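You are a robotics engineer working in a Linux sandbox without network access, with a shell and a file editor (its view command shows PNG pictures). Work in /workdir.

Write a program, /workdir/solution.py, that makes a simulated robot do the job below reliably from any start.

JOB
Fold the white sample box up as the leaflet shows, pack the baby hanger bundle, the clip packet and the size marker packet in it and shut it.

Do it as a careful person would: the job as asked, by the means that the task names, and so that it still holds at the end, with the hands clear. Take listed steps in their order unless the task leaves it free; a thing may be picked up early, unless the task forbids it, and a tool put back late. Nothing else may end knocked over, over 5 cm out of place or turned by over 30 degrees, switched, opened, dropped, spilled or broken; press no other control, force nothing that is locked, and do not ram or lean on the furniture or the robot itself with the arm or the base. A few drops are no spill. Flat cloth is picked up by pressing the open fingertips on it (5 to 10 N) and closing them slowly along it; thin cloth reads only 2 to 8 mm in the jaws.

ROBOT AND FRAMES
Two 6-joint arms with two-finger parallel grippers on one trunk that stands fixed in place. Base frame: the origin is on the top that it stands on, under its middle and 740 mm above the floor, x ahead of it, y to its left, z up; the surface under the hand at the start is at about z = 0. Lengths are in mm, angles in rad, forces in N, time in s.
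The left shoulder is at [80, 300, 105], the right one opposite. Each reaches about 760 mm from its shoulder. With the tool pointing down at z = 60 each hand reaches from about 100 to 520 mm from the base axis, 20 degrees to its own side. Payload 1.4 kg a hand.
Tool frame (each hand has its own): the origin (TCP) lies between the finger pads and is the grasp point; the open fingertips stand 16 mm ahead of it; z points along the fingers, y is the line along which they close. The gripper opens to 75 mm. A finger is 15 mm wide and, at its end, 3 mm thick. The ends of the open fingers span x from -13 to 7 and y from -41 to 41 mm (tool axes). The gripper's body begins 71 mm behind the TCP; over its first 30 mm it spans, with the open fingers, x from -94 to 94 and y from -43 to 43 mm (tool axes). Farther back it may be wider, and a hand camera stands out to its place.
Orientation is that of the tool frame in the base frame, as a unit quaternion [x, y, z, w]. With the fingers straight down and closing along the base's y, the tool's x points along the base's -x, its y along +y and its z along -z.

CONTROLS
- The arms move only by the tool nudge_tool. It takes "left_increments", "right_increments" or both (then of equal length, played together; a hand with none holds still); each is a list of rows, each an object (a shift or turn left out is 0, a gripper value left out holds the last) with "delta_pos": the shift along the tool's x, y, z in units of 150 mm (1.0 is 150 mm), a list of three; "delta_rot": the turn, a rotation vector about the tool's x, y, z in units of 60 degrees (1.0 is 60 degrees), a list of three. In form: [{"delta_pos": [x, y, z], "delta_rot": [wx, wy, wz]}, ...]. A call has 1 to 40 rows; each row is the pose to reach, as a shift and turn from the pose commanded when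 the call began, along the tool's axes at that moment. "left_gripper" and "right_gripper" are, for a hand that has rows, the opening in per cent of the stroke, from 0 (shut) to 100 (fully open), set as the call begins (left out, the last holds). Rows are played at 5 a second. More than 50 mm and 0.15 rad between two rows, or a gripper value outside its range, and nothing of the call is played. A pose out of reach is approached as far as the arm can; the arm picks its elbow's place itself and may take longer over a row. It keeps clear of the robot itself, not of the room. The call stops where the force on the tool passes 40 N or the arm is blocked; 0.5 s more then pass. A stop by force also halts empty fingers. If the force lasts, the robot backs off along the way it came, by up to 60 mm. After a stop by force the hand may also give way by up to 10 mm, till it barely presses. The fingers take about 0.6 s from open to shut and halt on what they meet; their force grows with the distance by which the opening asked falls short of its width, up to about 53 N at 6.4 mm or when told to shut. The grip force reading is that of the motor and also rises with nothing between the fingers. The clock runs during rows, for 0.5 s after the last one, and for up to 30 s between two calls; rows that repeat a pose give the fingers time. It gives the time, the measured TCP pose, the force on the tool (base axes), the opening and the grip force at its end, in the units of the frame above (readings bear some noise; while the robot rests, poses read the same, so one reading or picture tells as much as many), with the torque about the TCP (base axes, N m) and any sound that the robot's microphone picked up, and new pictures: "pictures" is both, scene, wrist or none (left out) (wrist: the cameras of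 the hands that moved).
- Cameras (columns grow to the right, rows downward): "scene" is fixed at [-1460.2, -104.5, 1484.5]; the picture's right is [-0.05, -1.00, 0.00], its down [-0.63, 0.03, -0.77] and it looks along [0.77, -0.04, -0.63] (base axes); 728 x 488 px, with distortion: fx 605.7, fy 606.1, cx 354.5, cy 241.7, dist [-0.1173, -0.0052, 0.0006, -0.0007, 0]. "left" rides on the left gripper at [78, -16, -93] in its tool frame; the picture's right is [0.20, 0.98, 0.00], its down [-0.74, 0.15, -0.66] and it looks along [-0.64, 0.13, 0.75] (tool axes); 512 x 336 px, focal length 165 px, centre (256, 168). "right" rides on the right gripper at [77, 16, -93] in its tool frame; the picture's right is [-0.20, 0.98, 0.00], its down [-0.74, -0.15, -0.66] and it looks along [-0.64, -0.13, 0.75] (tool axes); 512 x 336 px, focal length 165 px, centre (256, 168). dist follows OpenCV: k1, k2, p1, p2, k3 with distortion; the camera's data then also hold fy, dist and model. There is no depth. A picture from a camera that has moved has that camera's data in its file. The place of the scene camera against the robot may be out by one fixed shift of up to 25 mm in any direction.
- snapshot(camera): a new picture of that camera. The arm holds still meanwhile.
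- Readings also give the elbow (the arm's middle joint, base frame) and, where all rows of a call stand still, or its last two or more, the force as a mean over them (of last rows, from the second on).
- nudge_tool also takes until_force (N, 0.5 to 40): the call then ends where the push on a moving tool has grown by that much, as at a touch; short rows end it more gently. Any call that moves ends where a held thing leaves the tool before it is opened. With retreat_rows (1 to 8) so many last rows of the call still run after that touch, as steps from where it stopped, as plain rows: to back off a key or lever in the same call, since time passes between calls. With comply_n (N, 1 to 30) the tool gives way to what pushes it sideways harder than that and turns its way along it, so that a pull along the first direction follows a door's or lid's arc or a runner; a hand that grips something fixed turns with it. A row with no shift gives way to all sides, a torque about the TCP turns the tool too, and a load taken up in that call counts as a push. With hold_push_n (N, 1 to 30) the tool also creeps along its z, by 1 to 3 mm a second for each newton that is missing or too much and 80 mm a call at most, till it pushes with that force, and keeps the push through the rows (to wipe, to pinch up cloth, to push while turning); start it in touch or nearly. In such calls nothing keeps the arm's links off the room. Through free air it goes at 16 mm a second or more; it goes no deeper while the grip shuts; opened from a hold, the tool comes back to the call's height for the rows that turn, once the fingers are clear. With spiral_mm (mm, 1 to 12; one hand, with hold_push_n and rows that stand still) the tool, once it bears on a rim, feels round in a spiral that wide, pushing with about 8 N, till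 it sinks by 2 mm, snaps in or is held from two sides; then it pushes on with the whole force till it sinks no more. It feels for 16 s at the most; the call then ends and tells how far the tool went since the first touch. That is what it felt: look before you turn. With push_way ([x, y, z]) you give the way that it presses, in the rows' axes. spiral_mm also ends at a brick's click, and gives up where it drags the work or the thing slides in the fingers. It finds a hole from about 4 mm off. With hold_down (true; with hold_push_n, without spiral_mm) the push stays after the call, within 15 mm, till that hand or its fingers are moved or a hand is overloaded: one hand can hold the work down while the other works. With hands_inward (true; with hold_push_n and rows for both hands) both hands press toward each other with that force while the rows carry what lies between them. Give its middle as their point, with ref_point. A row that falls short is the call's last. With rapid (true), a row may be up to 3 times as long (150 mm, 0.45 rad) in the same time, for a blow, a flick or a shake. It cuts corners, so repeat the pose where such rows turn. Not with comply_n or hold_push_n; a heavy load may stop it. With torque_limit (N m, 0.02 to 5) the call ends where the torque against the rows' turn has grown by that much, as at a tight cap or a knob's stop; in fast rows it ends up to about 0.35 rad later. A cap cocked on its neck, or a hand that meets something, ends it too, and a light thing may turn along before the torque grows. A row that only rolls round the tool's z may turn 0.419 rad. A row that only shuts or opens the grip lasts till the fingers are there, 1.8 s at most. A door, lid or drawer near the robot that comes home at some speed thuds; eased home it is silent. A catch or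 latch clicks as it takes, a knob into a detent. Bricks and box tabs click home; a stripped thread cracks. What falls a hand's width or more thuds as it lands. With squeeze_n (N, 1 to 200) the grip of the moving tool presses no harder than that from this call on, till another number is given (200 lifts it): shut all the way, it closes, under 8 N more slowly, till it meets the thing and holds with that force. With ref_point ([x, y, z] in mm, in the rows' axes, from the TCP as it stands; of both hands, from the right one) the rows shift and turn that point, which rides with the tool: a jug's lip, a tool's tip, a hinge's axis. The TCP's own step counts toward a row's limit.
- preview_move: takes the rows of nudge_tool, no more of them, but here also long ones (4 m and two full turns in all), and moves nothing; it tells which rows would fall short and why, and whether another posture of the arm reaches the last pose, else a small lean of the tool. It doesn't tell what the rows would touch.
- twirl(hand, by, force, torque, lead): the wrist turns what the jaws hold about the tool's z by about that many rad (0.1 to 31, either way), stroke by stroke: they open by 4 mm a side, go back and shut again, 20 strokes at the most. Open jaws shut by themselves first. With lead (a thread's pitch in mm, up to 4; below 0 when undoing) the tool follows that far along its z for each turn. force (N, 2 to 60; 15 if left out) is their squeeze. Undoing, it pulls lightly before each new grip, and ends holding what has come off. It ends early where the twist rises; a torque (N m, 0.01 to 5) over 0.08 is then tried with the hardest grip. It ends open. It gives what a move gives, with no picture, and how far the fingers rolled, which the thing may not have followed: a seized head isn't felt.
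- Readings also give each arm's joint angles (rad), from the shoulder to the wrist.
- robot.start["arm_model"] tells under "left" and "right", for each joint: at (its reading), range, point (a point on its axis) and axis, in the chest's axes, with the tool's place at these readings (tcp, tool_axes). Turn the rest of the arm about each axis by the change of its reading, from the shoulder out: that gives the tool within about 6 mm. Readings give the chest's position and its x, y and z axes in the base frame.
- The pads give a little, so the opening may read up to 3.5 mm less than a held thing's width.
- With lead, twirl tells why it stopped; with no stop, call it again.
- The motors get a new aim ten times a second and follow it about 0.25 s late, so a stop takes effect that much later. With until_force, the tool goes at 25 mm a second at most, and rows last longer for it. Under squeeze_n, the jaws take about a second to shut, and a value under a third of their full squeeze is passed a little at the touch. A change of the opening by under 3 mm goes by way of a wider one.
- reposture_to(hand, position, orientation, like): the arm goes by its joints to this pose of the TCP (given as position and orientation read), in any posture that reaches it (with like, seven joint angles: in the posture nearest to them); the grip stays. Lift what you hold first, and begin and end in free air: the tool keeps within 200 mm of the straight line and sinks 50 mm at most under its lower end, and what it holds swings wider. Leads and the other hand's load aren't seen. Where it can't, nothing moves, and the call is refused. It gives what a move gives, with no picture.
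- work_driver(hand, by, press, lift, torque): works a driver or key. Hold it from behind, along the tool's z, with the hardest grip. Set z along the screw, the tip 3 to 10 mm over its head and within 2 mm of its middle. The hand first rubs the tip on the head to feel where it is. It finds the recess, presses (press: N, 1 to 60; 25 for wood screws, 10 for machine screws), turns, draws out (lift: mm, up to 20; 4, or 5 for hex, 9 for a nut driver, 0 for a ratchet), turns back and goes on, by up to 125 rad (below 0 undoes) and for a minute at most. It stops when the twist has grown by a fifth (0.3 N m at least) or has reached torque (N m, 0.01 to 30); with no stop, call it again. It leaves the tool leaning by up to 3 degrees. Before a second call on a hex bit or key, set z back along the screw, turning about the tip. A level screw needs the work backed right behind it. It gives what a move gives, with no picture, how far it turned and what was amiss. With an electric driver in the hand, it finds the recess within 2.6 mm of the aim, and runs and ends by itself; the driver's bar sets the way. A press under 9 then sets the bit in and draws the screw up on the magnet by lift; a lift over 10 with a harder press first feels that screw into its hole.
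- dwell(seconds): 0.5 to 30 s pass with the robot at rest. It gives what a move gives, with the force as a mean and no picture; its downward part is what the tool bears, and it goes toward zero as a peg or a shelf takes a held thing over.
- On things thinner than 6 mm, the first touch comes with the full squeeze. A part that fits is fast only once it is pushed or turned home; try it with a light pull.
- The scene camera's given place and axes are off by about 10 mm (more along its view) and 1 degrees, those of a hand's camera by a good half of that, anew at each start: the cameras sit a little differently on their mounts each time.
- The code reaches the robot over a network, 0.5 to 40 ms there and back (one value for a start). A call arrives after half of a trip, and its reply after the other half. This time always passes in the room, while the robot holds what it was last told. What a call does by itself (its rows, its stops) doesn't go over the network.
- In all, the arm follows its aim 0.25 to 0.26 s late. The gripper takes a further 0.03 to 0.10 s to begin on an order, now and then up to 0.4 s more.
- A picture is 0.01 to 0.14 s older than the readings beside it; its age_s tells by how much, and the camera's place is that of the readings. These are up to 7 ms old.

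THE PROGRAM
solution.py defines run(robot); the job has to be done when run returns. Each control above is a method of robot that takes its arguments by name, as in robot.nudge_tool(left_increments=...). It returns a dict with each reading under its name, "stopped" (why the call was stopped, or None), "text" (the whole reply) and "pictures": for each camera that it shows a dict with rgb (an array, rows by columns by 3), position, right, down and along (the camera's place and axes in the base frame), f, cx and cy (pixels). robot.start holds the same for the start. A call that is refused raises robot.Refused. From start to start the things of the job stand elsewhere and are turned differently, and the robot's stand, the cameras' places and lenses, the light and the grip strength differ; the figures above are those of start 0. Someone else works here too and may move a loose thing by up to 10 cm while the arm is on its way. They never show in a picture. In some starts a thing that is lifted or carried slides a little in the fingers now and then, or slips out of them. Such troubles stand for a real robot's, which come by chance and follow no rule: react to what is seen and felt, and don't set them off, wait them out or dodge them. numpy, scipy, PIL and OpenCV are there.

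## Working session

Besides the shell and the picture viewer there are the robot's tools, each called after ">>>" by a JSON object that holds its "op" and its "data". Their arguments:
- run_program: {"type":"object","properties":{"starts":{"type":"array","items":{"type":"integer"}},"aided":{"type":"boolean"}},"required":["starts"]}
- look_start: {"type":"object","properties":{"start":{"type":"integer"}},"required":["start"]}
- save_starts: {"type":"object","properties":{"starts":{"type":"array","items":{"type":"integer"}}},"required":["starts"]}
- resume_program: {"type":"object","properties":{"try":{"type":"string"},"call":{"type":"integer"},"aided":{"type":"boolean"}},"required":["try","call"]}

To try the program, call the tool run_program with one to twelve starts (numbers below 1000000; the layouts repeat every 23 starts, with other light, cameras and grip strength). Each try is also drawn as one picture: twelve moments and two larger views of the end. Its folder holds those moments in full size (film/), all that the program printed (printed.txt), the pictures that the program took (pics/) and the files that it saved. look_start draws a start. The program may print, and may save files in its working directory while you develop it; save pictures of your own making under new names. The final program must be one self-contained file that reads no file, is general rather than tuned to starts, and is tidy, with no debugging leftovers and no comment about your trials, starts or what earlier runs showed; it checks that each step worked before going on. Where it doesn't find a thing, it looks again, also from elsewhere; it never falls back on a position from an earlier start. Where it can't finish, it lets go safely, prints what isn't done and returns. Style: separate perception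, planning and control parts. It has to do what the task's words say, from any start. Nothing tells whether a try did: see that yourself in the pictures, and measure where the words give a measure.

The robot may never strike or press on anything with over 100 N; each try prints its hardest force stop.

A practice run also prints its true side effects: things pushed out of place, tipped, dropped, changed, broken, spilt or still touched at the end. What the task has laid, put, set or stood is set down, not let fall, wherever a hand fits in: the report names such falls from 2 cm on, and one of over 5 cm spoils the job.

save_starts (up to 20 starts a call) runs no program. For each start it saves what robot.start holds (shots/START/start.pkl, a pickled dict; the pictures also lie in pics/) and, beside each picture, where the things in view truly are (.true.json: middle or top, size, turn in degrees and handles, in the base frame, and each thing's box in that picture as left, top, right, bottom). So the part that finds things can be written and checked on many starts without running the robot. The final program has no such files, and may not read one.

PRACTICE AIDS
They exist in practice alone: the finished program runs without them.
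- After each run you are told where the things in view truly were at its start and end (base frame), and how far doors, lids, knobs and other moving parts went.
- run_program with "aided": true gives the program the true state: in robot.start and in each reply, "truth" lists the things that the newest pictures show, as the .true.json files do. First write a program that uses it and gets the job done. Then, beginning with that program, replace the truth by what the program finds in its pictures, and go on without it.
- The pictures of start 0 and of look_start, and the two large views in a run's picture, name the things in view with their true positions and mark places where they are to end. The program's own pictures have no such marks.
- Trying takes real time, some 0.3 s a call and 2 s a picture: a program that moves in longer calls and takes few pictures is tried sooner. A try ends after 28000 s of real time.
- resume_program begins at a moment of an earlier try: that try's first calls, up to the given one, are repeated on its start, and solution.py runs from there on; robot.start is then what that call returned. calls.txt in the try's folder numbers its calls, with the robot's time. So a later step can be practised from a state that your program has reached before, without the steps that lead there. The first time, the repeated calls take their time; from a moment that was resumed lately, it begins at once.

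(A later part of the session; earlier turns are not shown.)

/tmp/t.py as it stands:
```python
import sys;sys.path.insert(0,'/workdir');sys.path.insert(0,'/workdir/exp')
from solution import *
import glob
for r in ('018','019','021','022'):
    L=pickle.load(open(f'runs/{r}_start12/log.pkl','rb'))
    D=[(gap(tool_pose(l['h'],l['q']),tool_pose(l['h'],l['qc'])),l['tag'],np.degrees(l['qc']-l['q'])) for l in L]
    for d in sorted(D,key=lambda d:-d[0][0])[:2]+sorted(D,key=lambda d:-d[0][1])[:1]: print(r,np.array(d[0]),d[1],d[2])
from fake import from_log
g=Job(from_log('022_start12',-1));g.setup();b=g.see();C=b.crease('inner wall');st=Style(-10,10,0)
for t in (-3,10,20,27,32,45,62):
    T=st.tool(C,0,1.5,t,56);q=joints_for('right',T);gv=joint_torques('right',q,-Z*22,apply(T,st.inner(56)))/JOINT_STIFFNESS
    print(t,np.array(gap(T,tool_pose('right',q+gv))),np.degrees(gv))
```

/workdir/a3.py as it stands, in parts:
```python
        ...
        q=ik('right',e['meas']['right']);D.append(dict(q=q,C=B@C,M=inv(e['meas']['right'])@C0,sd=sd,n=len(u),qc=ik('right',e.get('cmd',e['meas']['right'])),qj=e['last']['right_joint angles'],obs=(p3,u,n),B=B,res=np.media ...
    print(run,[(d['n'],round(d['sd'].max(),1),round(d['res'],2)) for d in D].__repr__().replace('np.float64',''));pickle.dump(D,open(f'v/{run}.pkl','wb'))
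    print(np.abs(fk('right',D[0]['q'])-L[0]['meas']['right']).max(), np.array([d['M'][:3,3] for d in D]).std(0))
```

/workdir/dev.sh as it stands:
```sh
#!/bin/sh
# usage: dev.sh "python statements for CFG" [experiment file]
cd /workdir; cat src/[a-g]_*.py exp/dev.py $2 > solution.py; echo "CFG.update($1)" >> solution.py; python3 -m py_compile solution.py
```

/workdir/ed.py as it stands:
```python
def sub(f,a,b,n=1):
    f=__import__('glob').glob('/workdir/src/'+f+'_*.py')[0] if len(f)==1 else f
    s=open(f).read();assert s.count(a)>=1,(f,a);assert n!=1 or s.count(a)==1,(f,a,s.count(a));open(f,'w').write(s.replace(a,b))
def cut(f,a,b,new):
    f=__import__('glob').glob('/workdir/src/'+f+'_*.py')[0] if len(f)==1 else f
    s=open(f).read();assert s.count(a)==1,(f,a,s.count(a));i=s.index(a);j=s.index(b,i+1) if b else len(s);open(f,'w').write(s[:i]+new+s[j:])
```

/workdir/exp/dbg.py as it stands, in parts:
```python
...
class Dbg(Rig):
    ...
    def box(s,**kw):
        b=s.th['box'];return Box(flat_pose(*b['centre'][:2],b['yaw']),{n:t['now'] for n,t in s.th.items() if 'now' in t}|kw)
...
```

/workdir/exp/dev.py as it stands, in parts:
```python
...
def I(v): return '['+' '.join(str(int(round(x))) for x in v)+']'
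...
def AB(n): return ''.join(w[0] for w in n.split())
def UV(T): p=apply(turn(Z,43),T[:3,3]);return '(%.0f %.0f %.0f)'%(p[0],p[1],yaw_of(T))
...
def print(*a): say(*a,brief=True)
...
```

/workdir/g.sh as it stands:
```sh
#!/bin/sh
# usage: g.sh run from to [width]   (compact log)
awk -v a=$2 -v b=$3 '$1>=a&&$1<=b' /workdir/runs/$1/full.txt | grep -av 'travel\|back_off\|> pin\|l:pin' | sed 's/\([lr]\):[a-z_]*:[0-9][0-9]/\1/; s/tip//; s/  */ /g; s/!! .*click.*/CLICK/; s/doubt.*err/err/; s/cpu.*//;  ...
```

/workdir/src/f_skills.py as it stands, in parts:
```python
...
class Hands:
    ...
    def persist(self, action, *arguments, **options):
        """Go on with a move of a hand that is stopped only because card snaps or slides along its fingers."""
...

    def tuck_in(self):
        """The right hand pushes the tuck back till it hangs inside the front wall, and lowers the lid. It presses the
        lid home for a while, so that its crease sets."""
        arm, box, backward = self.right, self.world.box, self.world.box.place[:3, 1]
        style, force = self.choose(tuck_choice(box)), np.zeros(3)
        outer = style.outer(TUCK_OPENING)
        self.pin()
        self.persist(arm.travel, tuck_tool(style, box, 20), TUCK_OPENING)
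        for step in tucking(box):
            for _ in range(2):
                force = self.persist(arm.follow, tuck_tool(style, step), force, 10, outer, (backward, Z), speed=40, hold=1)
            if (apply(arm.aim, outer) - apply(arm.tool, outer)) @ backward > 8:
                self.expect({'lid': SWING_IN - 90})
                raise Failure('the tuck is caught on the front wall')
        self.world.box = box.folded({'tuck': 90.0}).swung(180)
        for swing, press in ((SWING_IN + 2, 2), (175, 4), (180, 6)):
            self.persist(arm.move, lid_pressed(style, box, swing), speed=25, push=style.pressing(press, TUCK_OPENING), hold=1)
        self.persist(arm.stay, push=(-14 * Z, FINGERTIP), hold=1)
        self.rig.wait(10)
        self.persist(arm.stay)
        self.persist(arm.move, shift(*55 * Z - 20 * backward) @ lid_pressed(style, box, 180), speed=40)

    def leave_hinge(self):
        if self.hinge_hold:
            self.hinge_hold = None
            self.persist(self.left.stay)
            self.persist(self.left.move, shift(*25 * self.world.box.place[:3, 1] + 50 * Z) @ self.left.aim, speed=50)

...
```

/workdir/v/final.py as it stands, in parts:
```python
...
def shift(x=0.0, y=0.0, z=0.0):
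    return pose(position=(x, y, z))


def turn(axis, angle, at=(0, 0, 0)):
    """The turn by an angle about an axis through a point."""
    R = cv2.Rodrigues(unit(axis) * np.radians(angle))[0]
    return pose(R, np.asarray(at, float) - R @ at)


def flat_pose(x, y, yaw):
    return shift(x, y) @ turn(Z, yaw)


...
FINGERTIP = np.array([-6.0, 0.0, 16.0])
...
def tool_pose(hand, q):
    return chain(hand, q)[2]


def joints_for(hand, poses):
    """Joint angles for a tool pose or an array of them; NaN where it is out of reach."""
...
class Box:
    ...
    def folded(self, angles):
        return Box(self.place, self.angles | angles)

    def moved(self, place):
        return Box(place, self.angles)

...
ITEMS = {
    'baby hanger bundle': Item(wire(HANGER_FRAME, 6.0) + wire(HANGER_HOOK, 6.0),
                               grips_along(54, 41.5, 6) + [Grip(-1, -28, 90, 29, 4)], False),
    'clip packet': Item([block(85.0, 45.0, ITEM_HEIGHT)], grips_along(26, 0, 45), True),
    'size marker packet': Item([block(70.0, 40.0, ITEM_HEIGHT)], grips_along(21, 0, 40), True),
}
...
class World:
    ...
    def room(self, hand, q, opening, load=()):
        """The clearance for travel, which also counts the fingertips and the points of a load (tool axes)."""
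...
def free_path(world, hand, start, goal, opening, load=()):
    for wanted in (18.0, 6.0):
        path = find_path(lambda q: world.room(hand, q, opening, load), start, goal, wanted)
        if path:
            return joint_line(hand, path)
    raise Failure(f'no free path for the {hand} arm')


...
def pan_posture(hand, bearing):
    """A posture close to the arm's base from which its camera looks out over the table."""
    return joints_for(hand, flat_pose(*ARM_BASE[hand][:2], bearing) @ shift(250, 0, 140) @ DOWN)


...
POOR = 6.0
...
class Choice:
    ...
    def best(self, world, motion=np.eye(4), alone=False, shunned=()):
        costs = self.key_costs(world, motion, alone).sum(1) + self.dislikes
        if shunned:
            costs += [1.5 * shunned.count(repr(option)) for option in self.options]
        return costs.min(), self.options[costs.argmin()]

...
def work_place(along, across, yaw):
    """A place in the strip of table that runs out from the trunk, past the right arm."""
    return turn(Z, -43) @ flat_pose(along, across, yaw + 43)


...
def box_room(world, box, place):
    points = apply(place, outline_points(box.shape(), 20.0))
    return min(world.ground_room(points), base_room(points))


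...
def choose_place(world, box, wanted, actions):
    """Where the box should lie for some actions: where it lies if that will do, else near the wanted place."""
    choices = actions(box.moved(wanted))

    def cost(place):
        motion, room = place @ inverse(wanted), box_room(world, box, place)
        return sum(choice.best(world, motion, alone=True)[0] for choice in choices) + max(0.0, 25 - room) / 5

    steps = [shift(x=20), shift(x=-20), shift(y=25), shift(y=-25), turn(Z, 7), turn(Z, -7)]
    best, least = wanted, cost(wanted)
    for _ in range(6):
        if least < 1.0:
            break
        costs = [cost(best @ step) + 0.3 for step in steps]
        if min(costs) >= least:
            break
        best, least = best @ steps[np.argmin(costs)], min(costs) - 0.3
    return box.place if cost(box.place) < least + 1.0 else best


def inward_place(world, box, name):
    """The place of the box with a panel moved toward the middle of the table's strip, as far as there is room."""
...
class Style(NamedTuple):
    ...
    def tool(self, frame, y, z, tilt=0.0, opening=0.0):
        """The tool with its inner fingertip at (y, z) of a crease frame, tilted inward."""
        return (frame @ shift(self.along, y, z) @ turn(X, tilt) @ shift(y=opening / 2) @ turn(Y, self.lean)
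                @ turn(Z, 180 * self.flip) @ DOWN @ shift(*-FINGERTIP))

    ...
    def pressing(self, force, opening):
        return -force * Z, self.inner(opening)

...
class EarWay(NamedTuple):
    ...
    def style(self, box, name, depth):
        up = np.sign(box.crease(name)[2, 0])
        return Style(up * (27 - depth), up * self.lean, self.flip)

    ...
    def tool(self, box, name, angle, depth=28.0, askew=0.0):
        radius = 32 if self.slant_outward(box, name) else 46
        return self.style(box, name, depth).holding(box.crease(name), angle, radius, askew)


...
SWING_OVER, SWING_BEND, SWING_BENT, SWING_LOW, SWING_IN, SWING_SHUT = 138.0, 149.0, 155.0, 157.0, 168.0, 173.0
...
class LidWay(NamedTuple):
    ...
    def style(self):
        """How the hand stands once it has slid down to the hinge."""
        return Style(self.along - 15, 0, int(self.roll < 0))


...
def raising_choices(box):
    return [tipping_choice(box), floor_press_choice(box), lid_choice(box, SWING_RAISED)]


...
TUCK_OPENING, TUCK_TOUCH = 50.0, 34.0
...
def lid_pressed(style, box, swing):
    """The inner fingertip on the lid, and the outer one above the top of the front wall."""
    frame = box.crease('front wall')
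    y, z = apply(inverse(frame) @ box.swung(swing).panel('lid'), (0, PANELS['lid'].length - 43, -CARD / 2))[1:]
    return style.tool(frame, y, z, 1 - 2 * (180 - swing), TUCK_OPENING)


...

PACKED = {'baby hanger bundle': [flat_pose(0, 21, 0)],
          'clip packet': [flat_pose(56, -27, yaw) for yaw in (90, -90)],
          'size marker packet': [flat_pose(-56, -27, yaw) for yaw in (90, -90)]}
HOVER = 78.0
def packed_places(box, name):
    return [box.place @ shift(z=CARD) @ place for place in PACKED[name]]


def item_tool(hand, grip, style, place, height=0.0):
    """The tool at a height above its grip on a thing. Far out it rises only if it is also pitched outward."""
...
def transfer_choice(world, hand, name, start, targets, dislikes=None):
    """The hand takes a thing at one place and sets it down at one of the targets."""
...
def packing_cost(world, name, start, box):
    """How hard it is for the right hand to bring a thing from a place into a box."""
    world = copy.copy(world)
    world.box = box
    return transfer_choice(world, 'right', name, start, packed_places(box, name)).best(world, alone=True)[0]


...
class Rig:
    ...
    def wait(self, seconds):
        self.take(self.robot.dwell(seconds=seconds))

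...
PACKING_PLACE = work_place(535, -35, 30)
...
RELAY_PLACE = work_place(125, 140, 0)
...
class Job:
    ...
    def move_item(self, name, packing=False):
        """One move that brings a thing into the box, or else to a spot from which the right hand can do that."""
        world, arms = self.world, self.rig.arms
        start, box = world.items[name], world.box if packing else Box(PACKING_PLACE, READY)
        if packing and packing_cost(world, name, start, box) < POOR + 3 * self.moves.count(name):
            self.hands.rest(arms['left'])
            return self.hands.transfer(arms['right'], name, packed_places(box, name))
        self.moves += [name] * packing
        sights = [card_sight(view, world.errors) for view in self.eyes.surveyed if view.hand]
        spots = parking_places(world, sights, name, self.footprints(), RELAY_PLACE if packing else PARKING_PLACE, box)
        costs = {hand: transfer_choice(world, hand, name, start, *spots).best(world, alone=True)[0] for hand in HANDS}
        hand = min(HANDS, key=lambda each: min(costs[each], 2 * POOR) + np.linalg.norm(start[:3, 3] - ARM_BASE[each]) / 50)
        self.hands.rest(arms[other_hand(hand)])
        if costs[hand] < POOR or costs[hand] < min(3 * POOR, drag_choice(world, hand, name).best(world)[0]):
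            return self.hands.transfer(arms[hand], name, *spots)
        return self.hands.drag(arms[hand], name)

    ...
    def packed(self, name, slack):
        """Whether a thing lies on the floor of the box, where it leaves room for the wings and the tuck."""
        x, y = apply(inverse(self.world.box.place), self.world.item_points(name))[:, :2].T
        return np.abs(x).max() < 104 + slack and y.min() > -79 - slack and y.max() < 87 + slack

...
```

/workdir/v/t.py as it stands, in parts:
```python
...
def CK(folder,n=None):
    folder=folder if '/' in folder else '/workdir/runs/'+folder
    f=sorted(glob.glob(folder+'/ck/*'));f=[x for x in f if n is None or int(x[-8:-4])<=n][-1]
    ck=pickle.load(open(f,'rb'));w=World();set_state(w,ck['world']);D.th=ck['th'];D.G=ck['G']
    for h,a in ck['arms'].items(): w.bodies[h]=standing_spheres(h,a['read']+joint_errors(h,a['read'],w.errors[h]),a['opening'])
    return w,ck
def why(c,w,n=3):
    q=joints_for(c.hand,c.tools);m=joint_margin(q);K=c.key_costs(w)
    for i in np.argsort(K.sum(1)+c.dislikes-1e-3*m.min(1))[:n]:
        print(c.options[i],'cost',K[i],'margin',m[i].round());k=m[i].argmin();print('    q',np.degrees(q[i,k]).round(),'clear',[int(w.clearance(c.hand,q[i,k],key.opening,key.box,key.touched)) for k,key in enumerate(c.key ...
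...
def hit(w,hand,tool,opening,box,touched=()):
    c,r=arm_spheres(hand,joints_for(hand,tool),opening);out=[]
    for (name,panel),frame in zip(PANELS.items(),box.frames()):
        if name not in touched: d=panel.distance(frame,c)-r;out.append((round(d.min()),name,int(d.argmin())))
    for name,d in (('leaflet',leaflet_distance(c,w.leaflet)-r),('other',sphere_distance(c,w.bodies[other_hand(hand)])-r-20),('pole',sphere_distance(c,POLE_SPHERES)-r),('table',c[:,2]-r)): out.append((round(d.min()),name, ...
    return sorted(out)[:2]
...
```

```bash
cd /workdir && for s in 110 103 111; do echo "-- $s"; ./g.sh 074_start$s 1 2000 150 | awk '/> tuck_in/{f=1} f' | tail -24 | head -21; done
```

```text
-- 110
919 r59 [21 -56 75] e[1 3 -1]1d F[3 -4 3] g50.9 l=81 t=109
920 r59 [20 -57 68] e[0 4 -1]2d F[2 -4 5] g50.4 l=87 t=104 rlw=88
921 r59 [19 -58 72] e[-1 5 10]2d F[-1 -3 15] g50.6 
922 r60 [19 -57 71] e[-1 6 10]1d F[-2 -2 21] g50.6 
924 r62 [20 -58 73] e[-1 5 11]1d F[-2 0 9] g51.0 iw=100
925 r63 [21 -83 117] e[1 0 0]1d F[-1 3 -3] g49.9 t=93
927 read [927] agree 0.87/124 err(-1.3 -0.7 -0.6) wt79+10 iw100-11 t93-3 lbe91-9 rbe91-5 
930 read [927, 930] agree 0.89/286 err(-0.5 0.4 -0.6) wt79+10 iw100-11 t93-24 lbe91-9 rbe91-5 
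933 read [927, 930, 933] agree 0.87/473 err(2.0 -0.6 -0.3) wt79+10 iw100-11 l86+3 t93-3 lbe91-10 rbe91-5 
936 read [927, 930, 933, 936] agree 0.85/674 err(-0.5 0.2 -0.4) wt79+10 iw100-11 t93-24 lbe91-9 rbe91-5 
936 BAD look err(-0.5 0.2 -0.4) wt79+10 iw100-11 t93-24 lbe91-9 rbe91-5
936 > leave_hinge
937 l68 [32 65 81] e[0 0 2]1d F[0 5 0] g58.2 (443 -35 20) bw=87 t=92
938 l69 [33 87 121] e[1 -3 -8]1d F[-1 0 -3] g58.2 
940 read [940] agree 0.91/223 err(-1.1 2.0 0.0) wt79+10 iw100-11 t92-23 lbe89-10 rbe89-4 
943 read [940, 943] agree 0.92/441 err(-0.6 1.8 -0.1) wt79+10 iw100-11 t92-20 lbe89-10 rbe89-4 
946 read [940, 943, 946] agree 0.93/656 err(-1.0 0.5 -0.2) wt79+10 iw100-11 t92-16 lbe89-7 rbe89-4 
949 read [940, 943, 946, 949] agree 0.93/860 err(-0.6 0.0 -0.2) wt79+10 iw100-11 t92-16 lbe89-7 rbe89-4 
949 BAD look err(-0.6 0.0 -0.2) wt79+10 iw100-11 t92-16 lbe89-7 rbe89-4
949 > leave_hinge
949 > rest left
-- 103
910 r53 [19 -55 77] e[1 1 0]1d F[1 -2 3] g50.5 
911 r59 [19 -60 75] e[1 -1 -1]1d F[2 -3 3] g50.1 l=82 t=98
912 r59 [18 -59 70] e[0 3 1]1d F[2 -2 7] g49.8 l=86
913 r59 [17 -58 72] e[-1 4 11]2d F[0 -1 15] g49.7 (440 -36 13) t=101
914 r60 [17 -57 71] e[-1 5 9]2d F[-2 -2 22] g49.7 
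916 r62 [17 -58 72] e[-1 4 11]2d F[-3 0 10] g50.0 (440 -35 13)
917 r63 [20 -83 114] e[3 -1 -2]1d F[-2 3 -2] g49.9 iw=102 t=93
919 read [919] agree 0.91/120 err(-1.1 -0.0 -0.5) wt78+12 iw102-12 t93-3 lbe90-3 rlw88+5 
922 read [919, 922] agree 0.88/268 err(0.4 -0.0 -0.2) wt78+12 iw102-12 t93-21 lbe90-3 rlw88+5 
925 read [919, 922, 925] agree 0.90/468 err(0.2 0.4 -0.5) wt78+12 iw102-12 t93-3 lbe90-3 rlw88+5 
928 read [919, 922, 925, 928] agree 0.86/689 err(0.1 0.4 -0.4) wt78+12 iw102-12 t93-3 lbe90-8 rlw88+5 
928 > leave_hinge
929 l68 [16 65 78] e[0 0 -1]0d F[2 -5 7] g57.8 
930 l69 [14 84 118] e[-1 -6 -11]1d F[-2 0 -2] g57.8 bw=88 l=89 t=90
932 read [932] agree 0.86/231 err(-0.7 0.5 -0.2) wt78+12 iw102-12 lbe90-11 rlw88+5 
935 read [932, 935] agree 0.91/474 err(-0.9 -0.9 -0.3) wt78+12 iw102-12 lbe90-13 rlw88+5 
938 read [932, 935, 938] agree 0.91/689 err(-0.5 -1.1 -0.2) wt78+12 iw102-12 lbe90-13 rlw88+5 
941 read [932, 935, 938, 941] agree 0.90/766 err(-0.6 -0.9 -0.3) wt78+12 iw102-12 t90-7 lbe90-13 rlw88+5 
941 BAD look err(-0.6 -0.9 -0.3) wt78+12 iw102-12 t90-7 lbe90-13 rlw88+5
941 > leave_hinge
941 > rest left
-- 111
973 r53 [19 -53 77] e[0 1 0]1d F[1 -2 4] g50.3 l=79 t=111
974 r53 [19 -53 77] e[0 1 0]1d F[1 -2 4] g50.1 
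975 r59 [20 -58 74] e[1 0 -1]0d F[3 -3 2] g50.1 l=82 t=99
976 r59 [19 -57 69] e[0 4 0]1d F[2 -3 6] g49.9 l=87
977 r59 [17 -55 61] e[-1 7 -1]2d F[2 -4 8] g49.9 l=93 t=88 rbe=91
978 r60 [17 -54 60] e[-2 7 -2]2d F[1 -4 15] g49.9 
980 r62 [18 -54 62] e[-1 6 0]1d F[-1 -2 4] g49.8 (443 -38 20) rbe=90
981 r63 [20 -79 114] e[1 2 -2]0d F[-2 4 -2] g49.8 
983 read [983] agree 0.80/128 err(-0.0 0.1 -0.3) wt84+6 iw95-6 rlw89+6 rbe90-4 
986 read [983, 986] agree 0.82/273 err(0.0 -0.0 -0.2) wt84+6 iw95-6 rlw89+6 rbe90-4 
989 read [983, 986, 989] agree 0.81/418 err(-0.9 0.9 -0.2) wt84+6 iw95-6 lbe90-7 rlw89+6 rbe90-4 
992 read [983, 986, 989, 992] agree 0.83/597 err(-1.1 0.3 -0.1) wt84+6 iw95-6 lbe90-7 rlw89+6 rbe90-4 
992 > leave_hinge
993 l68 [13 66 78] e[-4 0 -1]1d F[1 8 -1] g58.0 (445 -39 20)
994 l69 [15 87 112] e[-3 -4 -17]1d F[-1 1 -3] g58.0 bw=88
996 read [996] agree 0.80/229 err(-0.9 0.3 -0.1) wt84+6 iw95-6 lbe90-6 rlw89+6 rbe90-3 
999 read [996, 999] agree 0.80/318 err(-0.7 1.3 -0.1) wt84+6 iw95-6 lbe90-9 rlw89+6 rbe90-3 
1002 read [996, 999, 1002] agree 0.85/495 err(-0.3 0.6 -0.1) wt84+6 iw95-6 lbe90-6 rlw89+6 rbe90-3 
1005 read [996, 999, 1002, 1005] agree 0.84/710 err(-0.3 0.5 -0.1) wt84+6 iw95-6 t88-5 lbe90-9 rlw89+6 rbe90-3 
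1005 > leave_hinge
1005 > rest left
```

```bash
cd /workdir && cat v/h.py - > v/t.py <<'E'
w,ck=CK('074_start122',819);name='baby hanger bundle'
print(UV(w.box.place),w.box.swing,{AB(k):round(v) for k,v in w.box.angles.items()},UV(w.leaflet),{k:UV(v) for k,v in w.items.items()})
c=transfer_choice(w,'right',name,w.items[name],packed_places(w.box,name));why(c,w,2)
g,s,i=c.best(w)[1];T=item_tool('right',g,s,w.items[name],HOVER);q1=joints_for('right',T);q0=ck['arms']['right']['goal']
print(np.degrees(q0),np.degrees(q1),w.room('right',np.array([q0,q1]),75),hit(w,'right',T,75,w.box))
for q in np.linspace(q0,q1,9): print(I(np.degrees(q)),w.room('right',q,75).round(),hit(w,'right',tool_pose('right',q),75,w.box))
for nm,q in (('start',q0),('goal',q1)):
    for b in (-75,-30,20,60):
        try: free_path(w,'right',q,pan_posture('right',b),75);r='ok'
        except Failure: r='none'
        print(nm,b,r,w.room('right',pan_posture('right',b),75).round(),end=' | ')
    print()
for n in ITEMS: print(n,packing_cost(w,n,w.items[n],w.box))
b0=w.box.folded({'back wall':0.,'lid':0.})
for yaw in (23,30,37,44):
  for u in (535,570,610,650):
    row=[]
    for v in (-95,-75,-55,-35):
        b=b0.moved(work_place(u,v,yaw))
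        row.append(I([min(99,c.best(w,alone=True)[0]) for c in raising_choices(b)]+[box_room(w,b,b.place)]))
    print(u,yaw,*row)
E
OPENBLAS_NUM_THREADS=1 python3 v/t.py
```

```text
(549 -38 41) 30.185245794850893 {'fw': 90, 'wt': 90, 'iw': 90, 'bw': 30, 'l': 0, 't': 67, 'ls': 90, 'llw': 79, 'lfe': 90, 'lbe': 87, 'rs': 90, 'rlw': 97, 'rfe': 90, 'rbe': 81} (388 205 -49) {'baby hanger bundle': '(32 157 -11)', 'clip packet': '(198 416 80)', 'size marker packet': '(102 139 -120)'}
(Grip(x=0, y=41.5, yaw=0, width=6, dislike=0), Style(along=0, lean=-12, flip=0), 0) cost [1.4 1.8 0.7 1. ] margin [11. 21. 25. 43.]
    q [ 80.  35.  65.  77. -12.  91.] clear [1, 0, 3, 0] own [  5.   5. 124.  97.]
(Grip(x=-54, y=41.5, yaw=0, width=6, dislike=3), Style(along=0, lean=0, flip=0), 0) cost [6.1 8.3 0.6 0.9] margin [14. 22. 18. 37.]
    q [82. 34. 68. 74.  0. 93.] clear [2, 2, 3, 1] own [ -4.  -5. 113.  96.]
[-22.9 -38.7 143.6  31.1   7.1  49.4] [ 79.7  34.8  64.9  76.5 -12.   91.2] [26.6  1.1] [(1, 'tuck', 53), (7, 'lid', 53)]
[-23 -39 144 31 7 49] 27.0 [(29, 'left lid wing', 53), (37, 'lid', 53)]
[-10 -29 134 37 5 55] 25.0 [(25, 'left lid wing', 53), (35, 'tuck', 53)]
[3 -20 124 42 2 60] 18.0 [(18, 'left lid wing', 53), (30, 'tuck', 53)]
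[16 -11 114 48 0 65] 3.0 [(10, 'left lid wing', 53), (22, 'right lid wing', 9)]
[28 -2 104 54 -2 70] -36.0 [(-15, 'leaflet', 2), (2, 'left lid wing', 53)]
[41 7 94 59 -5 76] -64.0 [(-48, 'leaflet', 2), (-4, 'left lid wing', 53)]
[54 16 85 65 -7 81] -55.0 [(-55, 'leaflet', 8), (-5, 'left lid wing', 53)]
[67 26 75 71 -10 86] -5.0 [(-5, 'tuck', 53), (0, 'left lid wing', 53)]
[80 35 65 77 -12 91] 1.0 [(1, 'tuck', 53), (7, 'lid', 53)]
start -75 ok 26.0 | start -30 ok 7.0 | start 20 ok -5.0 | start 60 ok 3.0 | 
goal -75 none 26.0 | goal -30 none 7.0 | goal 20 none -5.0 | goal 60 none 3.0 | 
baby hanger bundle 4.94430402236947
clip packet 55.39446162169307
size marker packet 2.4437504198313293
535 23 [0 0 21 -14] [0 0 36 -33] [0 0 56 -51] [0 0 82 -70]
570 23 [0 0 36 -18] [0 0 53 -36] [0 0 76 -55] [0 0 99 -73]
610 23 [0 0 50 -22] [0 0 78 -40] [0 0 99 -59] [0 0 99 -77]
650 23 [0 0 99 -25] [0 0 99 -44] [0 0 99 -63] [0 0 99 -81]
535 30 [0 0 1 6] [0 0 6 0] [0 0 17 -19] [0 0 28 -37]
570 30 [0 0 2 15] [0 0 13 -4] [0 0 23 -22] [0 0 38 -41]
610 30 [0 0 14 11] [0 0 21 -8] [0 0 38 -26] [0 0 54 -45]
650 30 [0 0 99 7] [0 0 99 -11] [0 0 99 -30] [0 0 78 -49]
535 37 [9 0 0 -24] [6 0 1 -6] [0 0 6 13] [0 0 2 -3]
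570 37 [9 0 1 -18] [5 0 1 0] [0 0 1 13] [0 0 6 -6]
610 37 [2 0 6 5] [1 0 3 19] [0 0 7 9] [0 0 15 -10]
650 37 [0 0 99 31] [0 0 99 23] [0 0 27 5] [0 0 19 -14]
535 44 [1 0 1 -21] [7 0 0 -33] [8 0 1 -19] [1 0 1 1]
570 44 [1 0 0 -30] [8 0 0 -31] [9 0 0 -12] [1 0 1 5]
610 44 [11 0 1 -20] [8 0 1 -7] [1 0 1 8] [0 0 1 9]
650 44 [1 0 99 15] [1 0 13 22] [0 0 12 26] [0 0 13 7]
```

```bash
cd /workdir && cat > v/e.py <<'E'
import sys;sys.path.insert(0,'/workdir')
from ed import *
sub('c','for wanted in (18.0, 6.0):','for wanted in (18.0, 6.0, 0.0):')
cut('c','    steps = [shift(x=20), shift(x=-20)','    return box.place if cost','''    steps = [shift(x=20), shift(x=-20), shift(y=25), shift(y=-25), turn(Z, 7), turn(Z, -7)]
    pairs = [a @ b for (i, a), (k, b) in itertools.combinations(enumerate(steps), 2) if i // 2 != k // 2]
    best, least = wanted, cost(wanted)
    for _ in range(8):
        if least < 1.0:
            break
        costs = [cost(best @ step) + 0.3 for step in steps]
        if min(costs) >= least > POOR / 2:
            costs += [cost(best @ step) + 0.3 for step in pairs]
        if min(costs) >= least:
            break
        best, least = best @ (steps + pairs)[np.argmin(costs)], min(costs) - 0.3
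''')
sub('g','''        if packing and packing_cost(world, name, start, box) < POOR + 3 * self.moves.count(name):''',
'''        bearable = POOR + 3 * self.moves.count(name) - 2 * len(self.hands.shunned)
        if packing and packing_cost(world, name, start, box) < bearable:''')
sub('c','flat_pose(0, 21, 0)','flat_pose(0, 27, 0)')
sub('c','flat_pose(56, -27, yaw)','flat_pose(56, -19, yaw)')
sub('c','flat_pose(-56, -27, yaw)','flat_pose(-56, -15, yaw)')
sub('g','y.min() > -79 - slack','y.min() > -71 - slack')
cut('f','    def tuck_in(self):','        arm, box, backward','''    def tuck_in(self):
        """The right hand pushes the tuck back till it hangs inside the front wall, and lowers the lid."""
''')
cut('f','        for swing, press in ((SWING_IN + 2, 2)','    def leave_hinge','''        for _ in range(3):
            if self.press_lid(style):
                break

    def press_lid(self, style):
        """Press the lid home for a while, so that its crease sets. Tells whether it went all the way down."""
        arm, box = self.right, self.world.box
        shut = lid_pressed(style, box, 180)
        for swing, press in ((SWING_IN + 2, 2), (175, 4), (180, 6)):
            self.persist(arm.move, lid_pressed(style, box, swing), speed=25, push=style.pressing(press, TUCK_OPENING), hold=1)
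        self.persist(arm.stay, push=(-14 * Z, FINGERTIP), hold=1)
        self.rig.wait(10)
        home = arm.tool[2, 3] - shut[2, 3] < 6
        self.persist(arm.stay)
        self.persist(arm.move, shift(*55 * Z - 20 * box.place[:3, 1]) @ shut, speed=40, hold=2)
        return home

''')
E
python3 v/e.py; ./dev.sh "last=12"; cat v/h.py - > v/t.py <<'E'
w,ck=CK('074_start122',819);name='baby hanger bundle'
c=transfer_choice(w,'right',name,w.items[name],packed_places(w.box,name));why(c,w,1)
g,s,i=c.best(w)[1];T=item_tool('right',g,s,w.items[name],HOVER);q1=joints_for('right',T);q0=ck['arms']['right']['goal']
t=time.time()
try: print(w.room('right',free_path(w,'right',q0,q1,75),75).round())
except Failure as e: print(e)
print(time.time()-t);t=time.time()
w,ck=CK('074_start122',774);p=choose_place(w,w.box,PACKING_PLACE,raising_choices);print(UV(p),time.time()-t)
w,ck=CK('074_start111',900)
for n in ITEMS: why(transfer_choice(w,'right',n,RELAY_PLACE@turn(Z,40),packed_places(w.box,n)),w,1)
E
OPENBLAS_NUM_THREADS=1 python3 v/t.py;for d in runs/074_*; do echo ${d#*start} $(grep -a " leaflet (" $d/full.txt | tail -1 | cut -d' ' -f4-5) $(grep -a "== \|> slide\|> stroke\|> transfer\|> drag\|> bend_ear\|> roll_in\|> tuck_in\|trying" $d/full.txt | awk '/==/{printf "|%s ",$3} /slide/{printf "%s,%s,%s ",$4,$5,$6} /stroke/{printf "%s%s ",substr($4,1,1),substr($5,1,1)} /transfer|drag/{printf "%s%s%s ",substr($3,1,1),toupper(substr($4,1,1)),substr($5,1,1)} /bend_ear/{printf "e"} /roll_in/{printf "R"} /tuck_in/{printf "T"} /trying/{printf "! "}'); done; grep -ah "trying" runs/074_*/full.txt | cut -d' ' -f4- | sort | uniq -c
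```

```text
(Grip(x=0, y=41.5, yaw=0, width=6, dislike=0), Style(along=0, lean=-12, flip=0), 0) cost [1.4 1.8 0.6 0.9] margin [11. 21. 25. 44.]
    q [ 80.  35.  65.  77. -12.  91.] clear [1, 0, 3, 0] own [  5.   5. 120.  94.]
[29. 28. 27. 26. 25. 23. 21. 20. 18. 16. 15. 14. 13. 10.  7.  6.  4.  4.  2.  0.  0.  1.]
4.191417932510376
(535 -35 44) 3.982285737991333
(Grip(x=0, y=41.5, yaw=0, width=6, dislike=0), Style(along=0, lean=-12, flip=0), 0) cost [0.  0.  0.  0.1] margin [26. 43. 23. 40.]
    q [-19.  17.  90.  65.   9. -48.] clear [59, 13, 62, 13] own [ 33.  33. 162. 157.]
(Grip(x=0, y=0, yaw=0, width=45, dislike=0), Style(along=0, lean=-12, flip=0), 1) cost [0.  0.  0.  0.2] margin [28. 45. 27. 29.]
    q [-21.  32.  69.  61.  -8.  39.] clear [84, 27, 50, 11] own [ 59.  59. 201. 205.]
(Grip(x=0, y=0, yaw=0, width=40, dislike=0), Style(along=0, lean=-12, flip=0), 1) cost [0.  0.  0.  0.1] margin [28. 45. 23. 40.]
    q [-33.  25.  80.  65.  -5.  26.] clear [84, 27, 54, 13] own [ 59.  59. 166. 188.]
100 (535 258 |0 |1 |2 rs rs rs (497,-85,47) ls ls ls ls |3 iw iw (472,-85,47) iw |4 eeee|5 |6 R|7 (517,-5,50) eee|8 dRs tRs (700,-45,50) rl rl ll ll |9 (634,-71,30) t t |10 (529,-54,30) |11 tLb tRb tLc tRc tRs |12 (435,-35,20) T
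103 (498 330 |0 |1 |2 ls ls (497,-105,47) rs rs |3 iw iw iw |4 eeee|5 |6 R|7 (543,-24,50) eee|8 tRs (700,-45,50) rl rl ll ll |9 (640,-52,30) t t |10 |11 tRb tLc tRc tRs |12 (435,-35,13) T
106 (436 244 |0 |1 |2 ls ls (497,-105,47) rs rs |3 iw iw iw iw |4 eeee|5 |6 R|7 (544,-44,43) eee|8 tRs (700,-45,57) rl rl ll ll |9 (634,-71,30) t t |10 |11 tLb tRb tRc tRs |12 (435,-35,20) TT
108 (539 324 |0 |1 |2 ls ls (497,-85,47) rs rs |3 iw iw iw iw |4 eeee|5 ! |6 R|7 (516,15,50) e! eee|8 dRs tRs (700,-45,50) rl rl ll ll |9 (640,-52,30) t t |10 (535,-35,30) |11 tRb tLc tRc tRs |12 (442,-16,27) T
110 (499 334 |0 |1 |2 ls ls rs rs |3 (472,-85,47) iw iw |4 eeee|5 |6 R|7 (516,15,50) eee|8 dRs tRs (700,-45,50) rl rl ll ll |9 (640,-52,30) t t |10 |11 tRb tLc tRc tRs |12 (435,-35,20) T
111 (408 319 |0 |1 |2 ls ls rs rs |3 (472,-85,47) iw iw iw |4 eeee|5 |6 R|7 (516,15,50) eee|8 dRs tRs (700,-45,50) rl rl ll ll |9 (640,-52,30) t t |10 |11 tLb tRb tLc tRc tRs |12 (435,-35,20) T
113 (436 302 |0 |1 tRs |2 rs rs (497,-85,47) ls ls |3 iw iw iw |4 eeee|5 ! |6 R|7 (516,15,50) eee|8 (700,-45,50) rl rl rl ll ll |9 (640,-52,30) t t |10 |11 tLb tRb tLc tRc tRs |12 (435,-35,20) ! ! T
116 (461 281 |0 |1 |2 rs rs rs (497,-105,47) ls ls |3 iw iw (472,-85,47) iw |4 eeee|5 |6 R|7 (546,-44,43) eee|8 tRs (700,-45,50) rl rl ll |9 (664,-59,30) t t |10 (535,-35,37) |11 tRb tLc ! tLc tRc tRs |12 (390,-12,20) T
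118 (477 292 |0 |1 |2 ls ls (497,-85,47) rs rs |3 iw iw iw (497,-105,47) iw |4 eeee|5 |6 R|7 (570,-62,50) eeee|8 tRs (700,-45,50) rl rl ll ll |9 (640,-52,30) t t |10 (535,-35,30) |11 tRb tLc tRc tRs |12 (435,-35,20) T
119 (415 255 |0 |1 |2 ls ls (497,-105,47) rs rs |3 iw iw (472,-85,47) iw |4 eeee|5 |6 R|7 (544,-44,50) eee|8 dRs tRs (700,-45,50) rl rl ll ll |9 (634,-71,30) t t |10 |11 tRb dLc dLc dLc dLc dLc dLc tLc tRc tRs |12 (442,-16,27) T
120 (522 229 |0 |1 |2 ls ls rs rs |3 (472,-85,47) (472,-85,47) iw iw |4 eeee|5 |6 R! |7 (545,-64,43) eee|8 dRs tRs (700,-45,57) rl rl ll ll |9 (706,-93,30) t t |10 (560,-39,37) |11 tLb tRb tLc tRc tRs |12 (413,-24,20) T
122 (388 205 |0 |1 |2 ls ls rs rs |3 iw (472,-85,47) iw |4 eeee|5 |6 R|7 (545,-64,50) eee|8 dRs tRs (700,-45,64) rl rl ll ll |9 (665,-56,37) t t |10 (535,-35,44) |11 tRb ! tRb ! tRb ! tRb ! tRb ! tRb ! tRb ! tRb ! |12 (428,-54,27) T! T! T! T! T!
      7 as a move fell short
      2 as a move was stopped in row 2 (right hand): the force on the tool passed its limit at 40 N (the readings are from after the stop); the commanded pose is now the measured one
      8 as no free path for the right arm
      2 as the box is not where it was
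      1 as the clip packet is not in the hand
```

```bash
cd /workdir && ./g.sh 074_start122 1 2000 140 | awk '/> push_lid/{f=1} f' | grep -av "back_off\|read \[\| ff \|hinge gap" | sed -n '1,6p;19,75p'; ./g.sh 074_start122 1 2000 140 | awk '/== 8/{f=1} /== 9/{f=0} f' | grep -a " > \|(7.. " | cut -c1-100 | tail -24
```

```text
829 > push_lid
829 choice 0.6 S(-40, 30, 0)
833 r33 [38 -103 16] e[-2 2 -4]2d F[-1 -4 -1] g0.2 (424 -52 26) wt=78 iw=101 bw=29
833 > swing_flat_lid
833 choice 4.2 LidWay(along=30, yaw=0, roll=100, pitches=(30, 35))
834 > swing_lid 138.0
847 l49 [21 -25 167] e[-10 -3 9]2d F[0 10 -2] g0.0 
848 l49 [21 -8 132] e[-6 -3 -9]1d F[-1 -2 0] g0.0 (427 -55 28) t8
849 l49 [19 14 107] e[-4 0 -18]2d F[-1 -12 1] g0.0 
850 l49 [15 31 99] e[-4 1 -13]1d F[0 -12 2] g0.0 
851 l49 [13 39 92] e[-3 1 -11]1d F[1 -10 1] g0.0 
851 > land_on_hinge 
852 l49 [13 61 101] e[-4 -1 12]1d F[1 9 -3] g57.6 
853 l49 [14 63 99] e[-4 1 11]1d F[0 2 0] g57.6 
854 l49 [14 63 89] e[-3 0 0]1d F[-1 2 1] g57.6 
855 l49 [14 62 69] e[-3 6 -9]2d F[0 4 1] g57.6 
857 r35 [43 -144 40] e[3 -2 1]0d F[1 4 1] g0.2 (428 -56 28) bw=20
868 BAD look err(0.6 2.1 -1.1) wt78+12 iw101-12 bw20+17 l-3-19 llw86-13 lbe88+5 rlw87+9 rbe87-7
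868 > tuck_in
868 choice 0.4 S(-20, 20, 1)
870 !! right hand out of reach, approached as far as the arm can: row 34 (row 34: the arm would meet the other arm; short by 30.0 mm and 0.0
872 !! right hand out of reach, approached as far as the arm can: row 3 (row 3: the arm would meet the other arm; short by 24.0 mm and 0.07 
873 trying again, as a move fell short
881 BAD look err(1.5 1.3 -0.4) wt78+12 iw102-12 lbe88+19 rlw87+9 rbe87-11
881 > tuck_in
881 choice 0.6 S(0, 20, 1)
883 !! right hand out of reach, approached as far as the arm can: row 2 (row 2: the arm would meet the other arm; short by 32.0 mm and 0.07 
884 trying again, as a move fell short
895 BAD look err(2.4 3.0 -0.3) wt78+12 iw102-12 bw21-5 l-2+7 lbe88+22 rlw87+9 rbe87-18
895 > tuck_in
895 choice 1.9 S(-20, 20, 1)
897 !! right hand out of reach, approached as far as the arm can: row 6 (row 6: the arm would meet the other arm; short by 3.0 mm and 0.052 
898 trying again, as a move fell short
903 BAD look err(1.5 3.7 0.7) wt78+12 iw102-12 bw21-4 l-2+5 lbe88+22 rlw87+9 rbe87-26
903 > tuck_in
903 choice 2.1 S(0, 20, 1)
905 !! right hand out of reach, approached as far as the arm can: row 18 (row 18: the arm would meet the other arm; short by 7.0 mm and 0.05
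906 trying again, as a move fell short
917 BAD look err(2.4 0.7 0.3) wt77+12 iw102-12 lbe88+13 rlw87+9 rbe87-25
917 > tuck_in
917 choice 2.3 S(-20, 10, 1)
919 !! right hand out of reach, approached as far as the arm can: row 2 (row 2: the arm would meet the other arm; short by 3.0 mm and 0.017 
920 trying again, as a move fell short
933 BAD look err(-0.2 0.4 -0.6) wt77+12 iw102-12 bw20-3 l-2+3 lbe88+7 rlw87+9 rbe87-18
933 FAIL step 12 Failure('5 tries did not do it') [('shut', 3059), ('until', 2881)]
933 Traceback (most recent call last):
933 sim 1695 real 2117 
599 > bend_wing right lid wing
604 r75 [117 254 33] e[-2 1 -1]1d F[1 0 5] g2.3 (701 -46 63) rlw=71
605 r29 [79 256 24] e[-2 0 -1]1d F[0 2 6] g2.3 (703 -43 63) rlw=135
606 r31 [96 252 6] e[1 -1 -3]1d F[5 1 12] g10.4 (708 -49 67) rlw=131
608 r33 [118 253 36] e[2 -1 0]1d F[-2 4 -1] g11.2 (706 -51 64) rlw=76
615 > bend_wing right lid wing
621 r29 [79 259 25] e[-1 2 0]1d F[1 4 5] g2.0 (707 -49 64) rlw=136
622 r31 [84 255 8] e[4 1 -2]0d F[2 0 13] g14.9 (708 -51 66) rlw=143
624 r33 [111 260 36] e[0 1 0]0d F[-2 4 -1] g11.8 (712 -53 65) rlw=83
634 > bend_wing right lid wing
640 r29 [82 255 24] e[-1 0 -1]1d F[2 4 3] g2.2 (713 -52 66) rlw=135
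641 r31 [79 253 6] e[1 -3 -3]1d F[5 2 10] g11.2 (715 -52 67) rlw=153
643 r33 [114 252 36] e[2 -2 1]2d F[-1 4 -1] g11.1 (715 -53 67) rlw=87
650 > stroke left lid wing
662 r84 [-147 253 28] e[-1 0 2]1d F[1 1 -2] g75.1 (718 -52 65)
667 r66 [-132 254 1] e[0 -1 -1]1d F[-1 -1 17] g44.9 (717 -53 66) llw=3
672 r81 [-119 258 27] e[0 2 4]1d F[2 2 9] g38.6 (714 -51 67) llw=67
679 > stroke left lid wing
688 r74 [-104 257 1] e[4 5 -4]4d F[-3 0 26] g3.2 (714 -52 67) llw=121
690 r80 [-107 254 5] e[-3 2 2]1d F[3 3 3] g2.7 (715 -52 67) llw=88
698 > bend_wing left lid wing
703 r75 [-114 259 29] e[5 6 -5]1d F[-1 2 2] g2.0 (717 -51 66) llw=70
704 r29 [-87 259 21] e[1 8 -3]1d F[1 1 7] g2.0 (711 -44 67) llw=135
707 r33 [-115 259 32] e[2 7 -3]1d F[2 2 -1] g11.2 (712 -42 66) llw=87
```

```bash
cd /workdir && ./g.sh 074_start122 826 846 150 | grep -av " ff \|hinge gap"; ./g.sh 074_start122 858 868 170 | grep -a "read";  awk '/== 11/{f=1} /== 12/{f=0} f' runs/074_start119/full.txt | grep -a "clip\|choice\|drag:" | cut -c1-150 | sed 's/np.float64//; s/array//g' | sed -n '2,16p'; awk '/== 11/{f=1} /== 12/{f=0} f' runs/074_start119/full.txt | grep -a "check clip\|choice" | cut -c1-150 | sed 's/np.float64//; s/array//g' | sed -n '8,24p'
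```

```text
826 r42 [-114 3 35] e[-2 0 0]0d F[1 -3 2] g27.9 (431 -55 27)
827 r43 [-112 -1 88] e[0 -4 1]1d F[0 1 -3] g27.9 
829 read [829] agree 0.88/90 err(-0.0 -2.6 0.0) wt78+11 iw101-11 llw86-8 rlw87+9 rbe87-6 
829 > push_lid
829 choice 0.6 S(-40, 30, 0)
833 r33 [38 -103 16] e[-2 2 -4]2d F[-1 -4 -1] g0.2 (424 -52 26) wt=78 iw=101 bw=29
833 > swing_flat_lid
833 choice 4.2 LidWay(along=30, yaw=0, roll=100, pitches=(30, 35))
834 > swing_lid 138.0
835 l49 [35 284 56] e[-2 3 0]1d F[-1 3 6] g0.0 (428 -56 28) t10 bw=17 l=-6 t=69
836 l49 [34 267 89] e[-2 0 -4]1d F[0 1 -4] g0.0 (428 -56 28) t8 bw=19 l=-4
837 l49 [33 243 126] e[-3 -3 0]1d F[1 3 -1] g0.0 
838 l49 [32 216 150] e[-4 -3 -4]1d F[1 4 -1] g0.0 
839 l49 [32 183 172] e[-3 -4 -6]1d F[-1 5 -1] g0.0 
840 l49 [29 147 185] e[-5 -4 -9]1d F[-1 5 -2] g0.0 
841 l49 [28 109 193] e[-6 -4 -10]1d F[0 6 -2] g0.0 
842 l49 [26 76 192] e[-7 -2 -13]1d F[-1 7 -2] g0.0 
843 l49 [25 49 190] e[-8 0 -10]2d F[0 9 -3] g0.0 
844 l49 [23 23 189] e[-9 0 -2]1d F[0 8 -3] g0.0 
845 l49 [22 -2 188] e[-10 -1 10]2d F[0 11 -3] g0.0 
846 l49 [21 -25 167] e[-10 -3 9]2d F[1 12 -4] g0.0 
859 read [859] agree 0.73/35 err(-1.2 -2.3 -0.2) wt78+12 iw101-12 bw20+70 l-3+65 t68-4 llw86-8 rlw87+9 rbe87-5 
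862 read [859, 862] agree 0.76/93 err(0.4 -0.6 -1.0) wt78+12 iw101-12 bw20+61 l-3+26 llw86-5 rlw87+15 rbe87-6 
865 read [859, 862, 865] agree 0.64/291 err(1.1 1.3 -1.4) wt78+12 iw101-12 bw20+54 l-3+11 llw86-8 lbe88+4 rlw87+10 
868 read [859, 862, 865, 868] agree 0.68/333 err(0.6 2.1 -1.1) wt78+12 iw101-12 bw20+17 l-3-19 llw86-13 lbe88+5 rlw87+9 rbe87-7 
830  > drag left clip packet
833    check clip packet (265 451 27) err(-1.6 3.7 0.5)
833    choice 0.6 ((0.5629620987621206), ([485.8, 180.2,   8. ]), ([ 15.9, -31.2,  -0. ]), 5, 0)
835   l:drag:2816 tip[392 551 4] e[-3 3 -4]1d F[-3 3 0] g0.2 
836   l:drag:2817 tip[394 516 9] e[0 3 1]0d F[-4 7 0] g0.2 
837   l:drag:2818 tip[394 520 60] e[0 0 -3]0d F[-5 4 -3] g0.2 
840    check clip packet (286 444 26) err(-0.5 4.3 1.2)
840  > drag left clip packet
843    check clip packet (287 445 26) err(0.5 3.9 1.2)
843    choice 1.6 ((1.3821681043968226), ([562.3, 153.2,   8. ]), ([-35. ,  -0.4,  -0. ]), 20, 0)
845   l:drag:2816 tip[446 484 10] e[-1 -1 2]1d F[0 0 2] g0.0 
846   l:drag:2817 tip[426 498 5] e[8 -5 -4]2d F[7 -5 2] g0.0 
847   l:drag:2818 tip[427 498 63] e[3 0 0]1d F[-2 2 -3] g0.0 
850    check clip packet (274 424 36) err(0.1 5.1 1.2)
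850  > drag left clip packet
853    check clip packet (276 422 36) err(-1.5 2.8 1.3)
853    choice 2.0 ((1.7901998284613923), ([469.3, 148.4,   8. ]), ([ 30.5, -17.1,  -0. ]), 5, 0)
860    check clip packet (300 431 30) err(0.4 5.0 0.6)
863    check clip packet (301 431 30) err(1.3 4.4 0.6)
863    choice 2.7 ((2.327815841512016), ([496.9, 140.2,   8. ]), ([ 28.7, -20. ,  -0. ]), 32, 0)
870    check clip packet (320 424 16) err(-3.8 1.7 1.3)
873    check clip packet (320 428 14) err(-0.5 4.1 -0.1)
873    choice 2.7 ((2.1589667036368354), ([578.3, 108.1,   8. ]), ([-34.4,   6.4,  -0. ]), 32, 0)
880    check clip packet (292 412 17) err(0.2 5.1 1.9)
883    check clip packet (292 412 16) err(0.2 5.1 0.5)
883    choice 18.6 ((0.0), ([504.4,  68.8,   8. ]), ([ 20.3, 128.4,  -0. ]), 20, 0)
890    check clip packet (214 481 40) err(-1.0 4.0 -0.2)
890    choice 0.6 (Grip(x=0, y=0, yaw=0, width=45, dislike=0), Style(along=0, lean=0, flip=0), 18)
893    check clip packet (214 482 42) err(0.6 4.1 1.2)
903    check clip packet (158 75 -91) err(0.6 -3.0 0.1)
904    choice 0.5 (Grip(x=0, y=0, yaw=0, width=45, dislike=0), Style(along=0, lean=12, flip=1), 0)
907    check clip packet (155 75 -87) err(-1.0 -5.7 4.3)
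```

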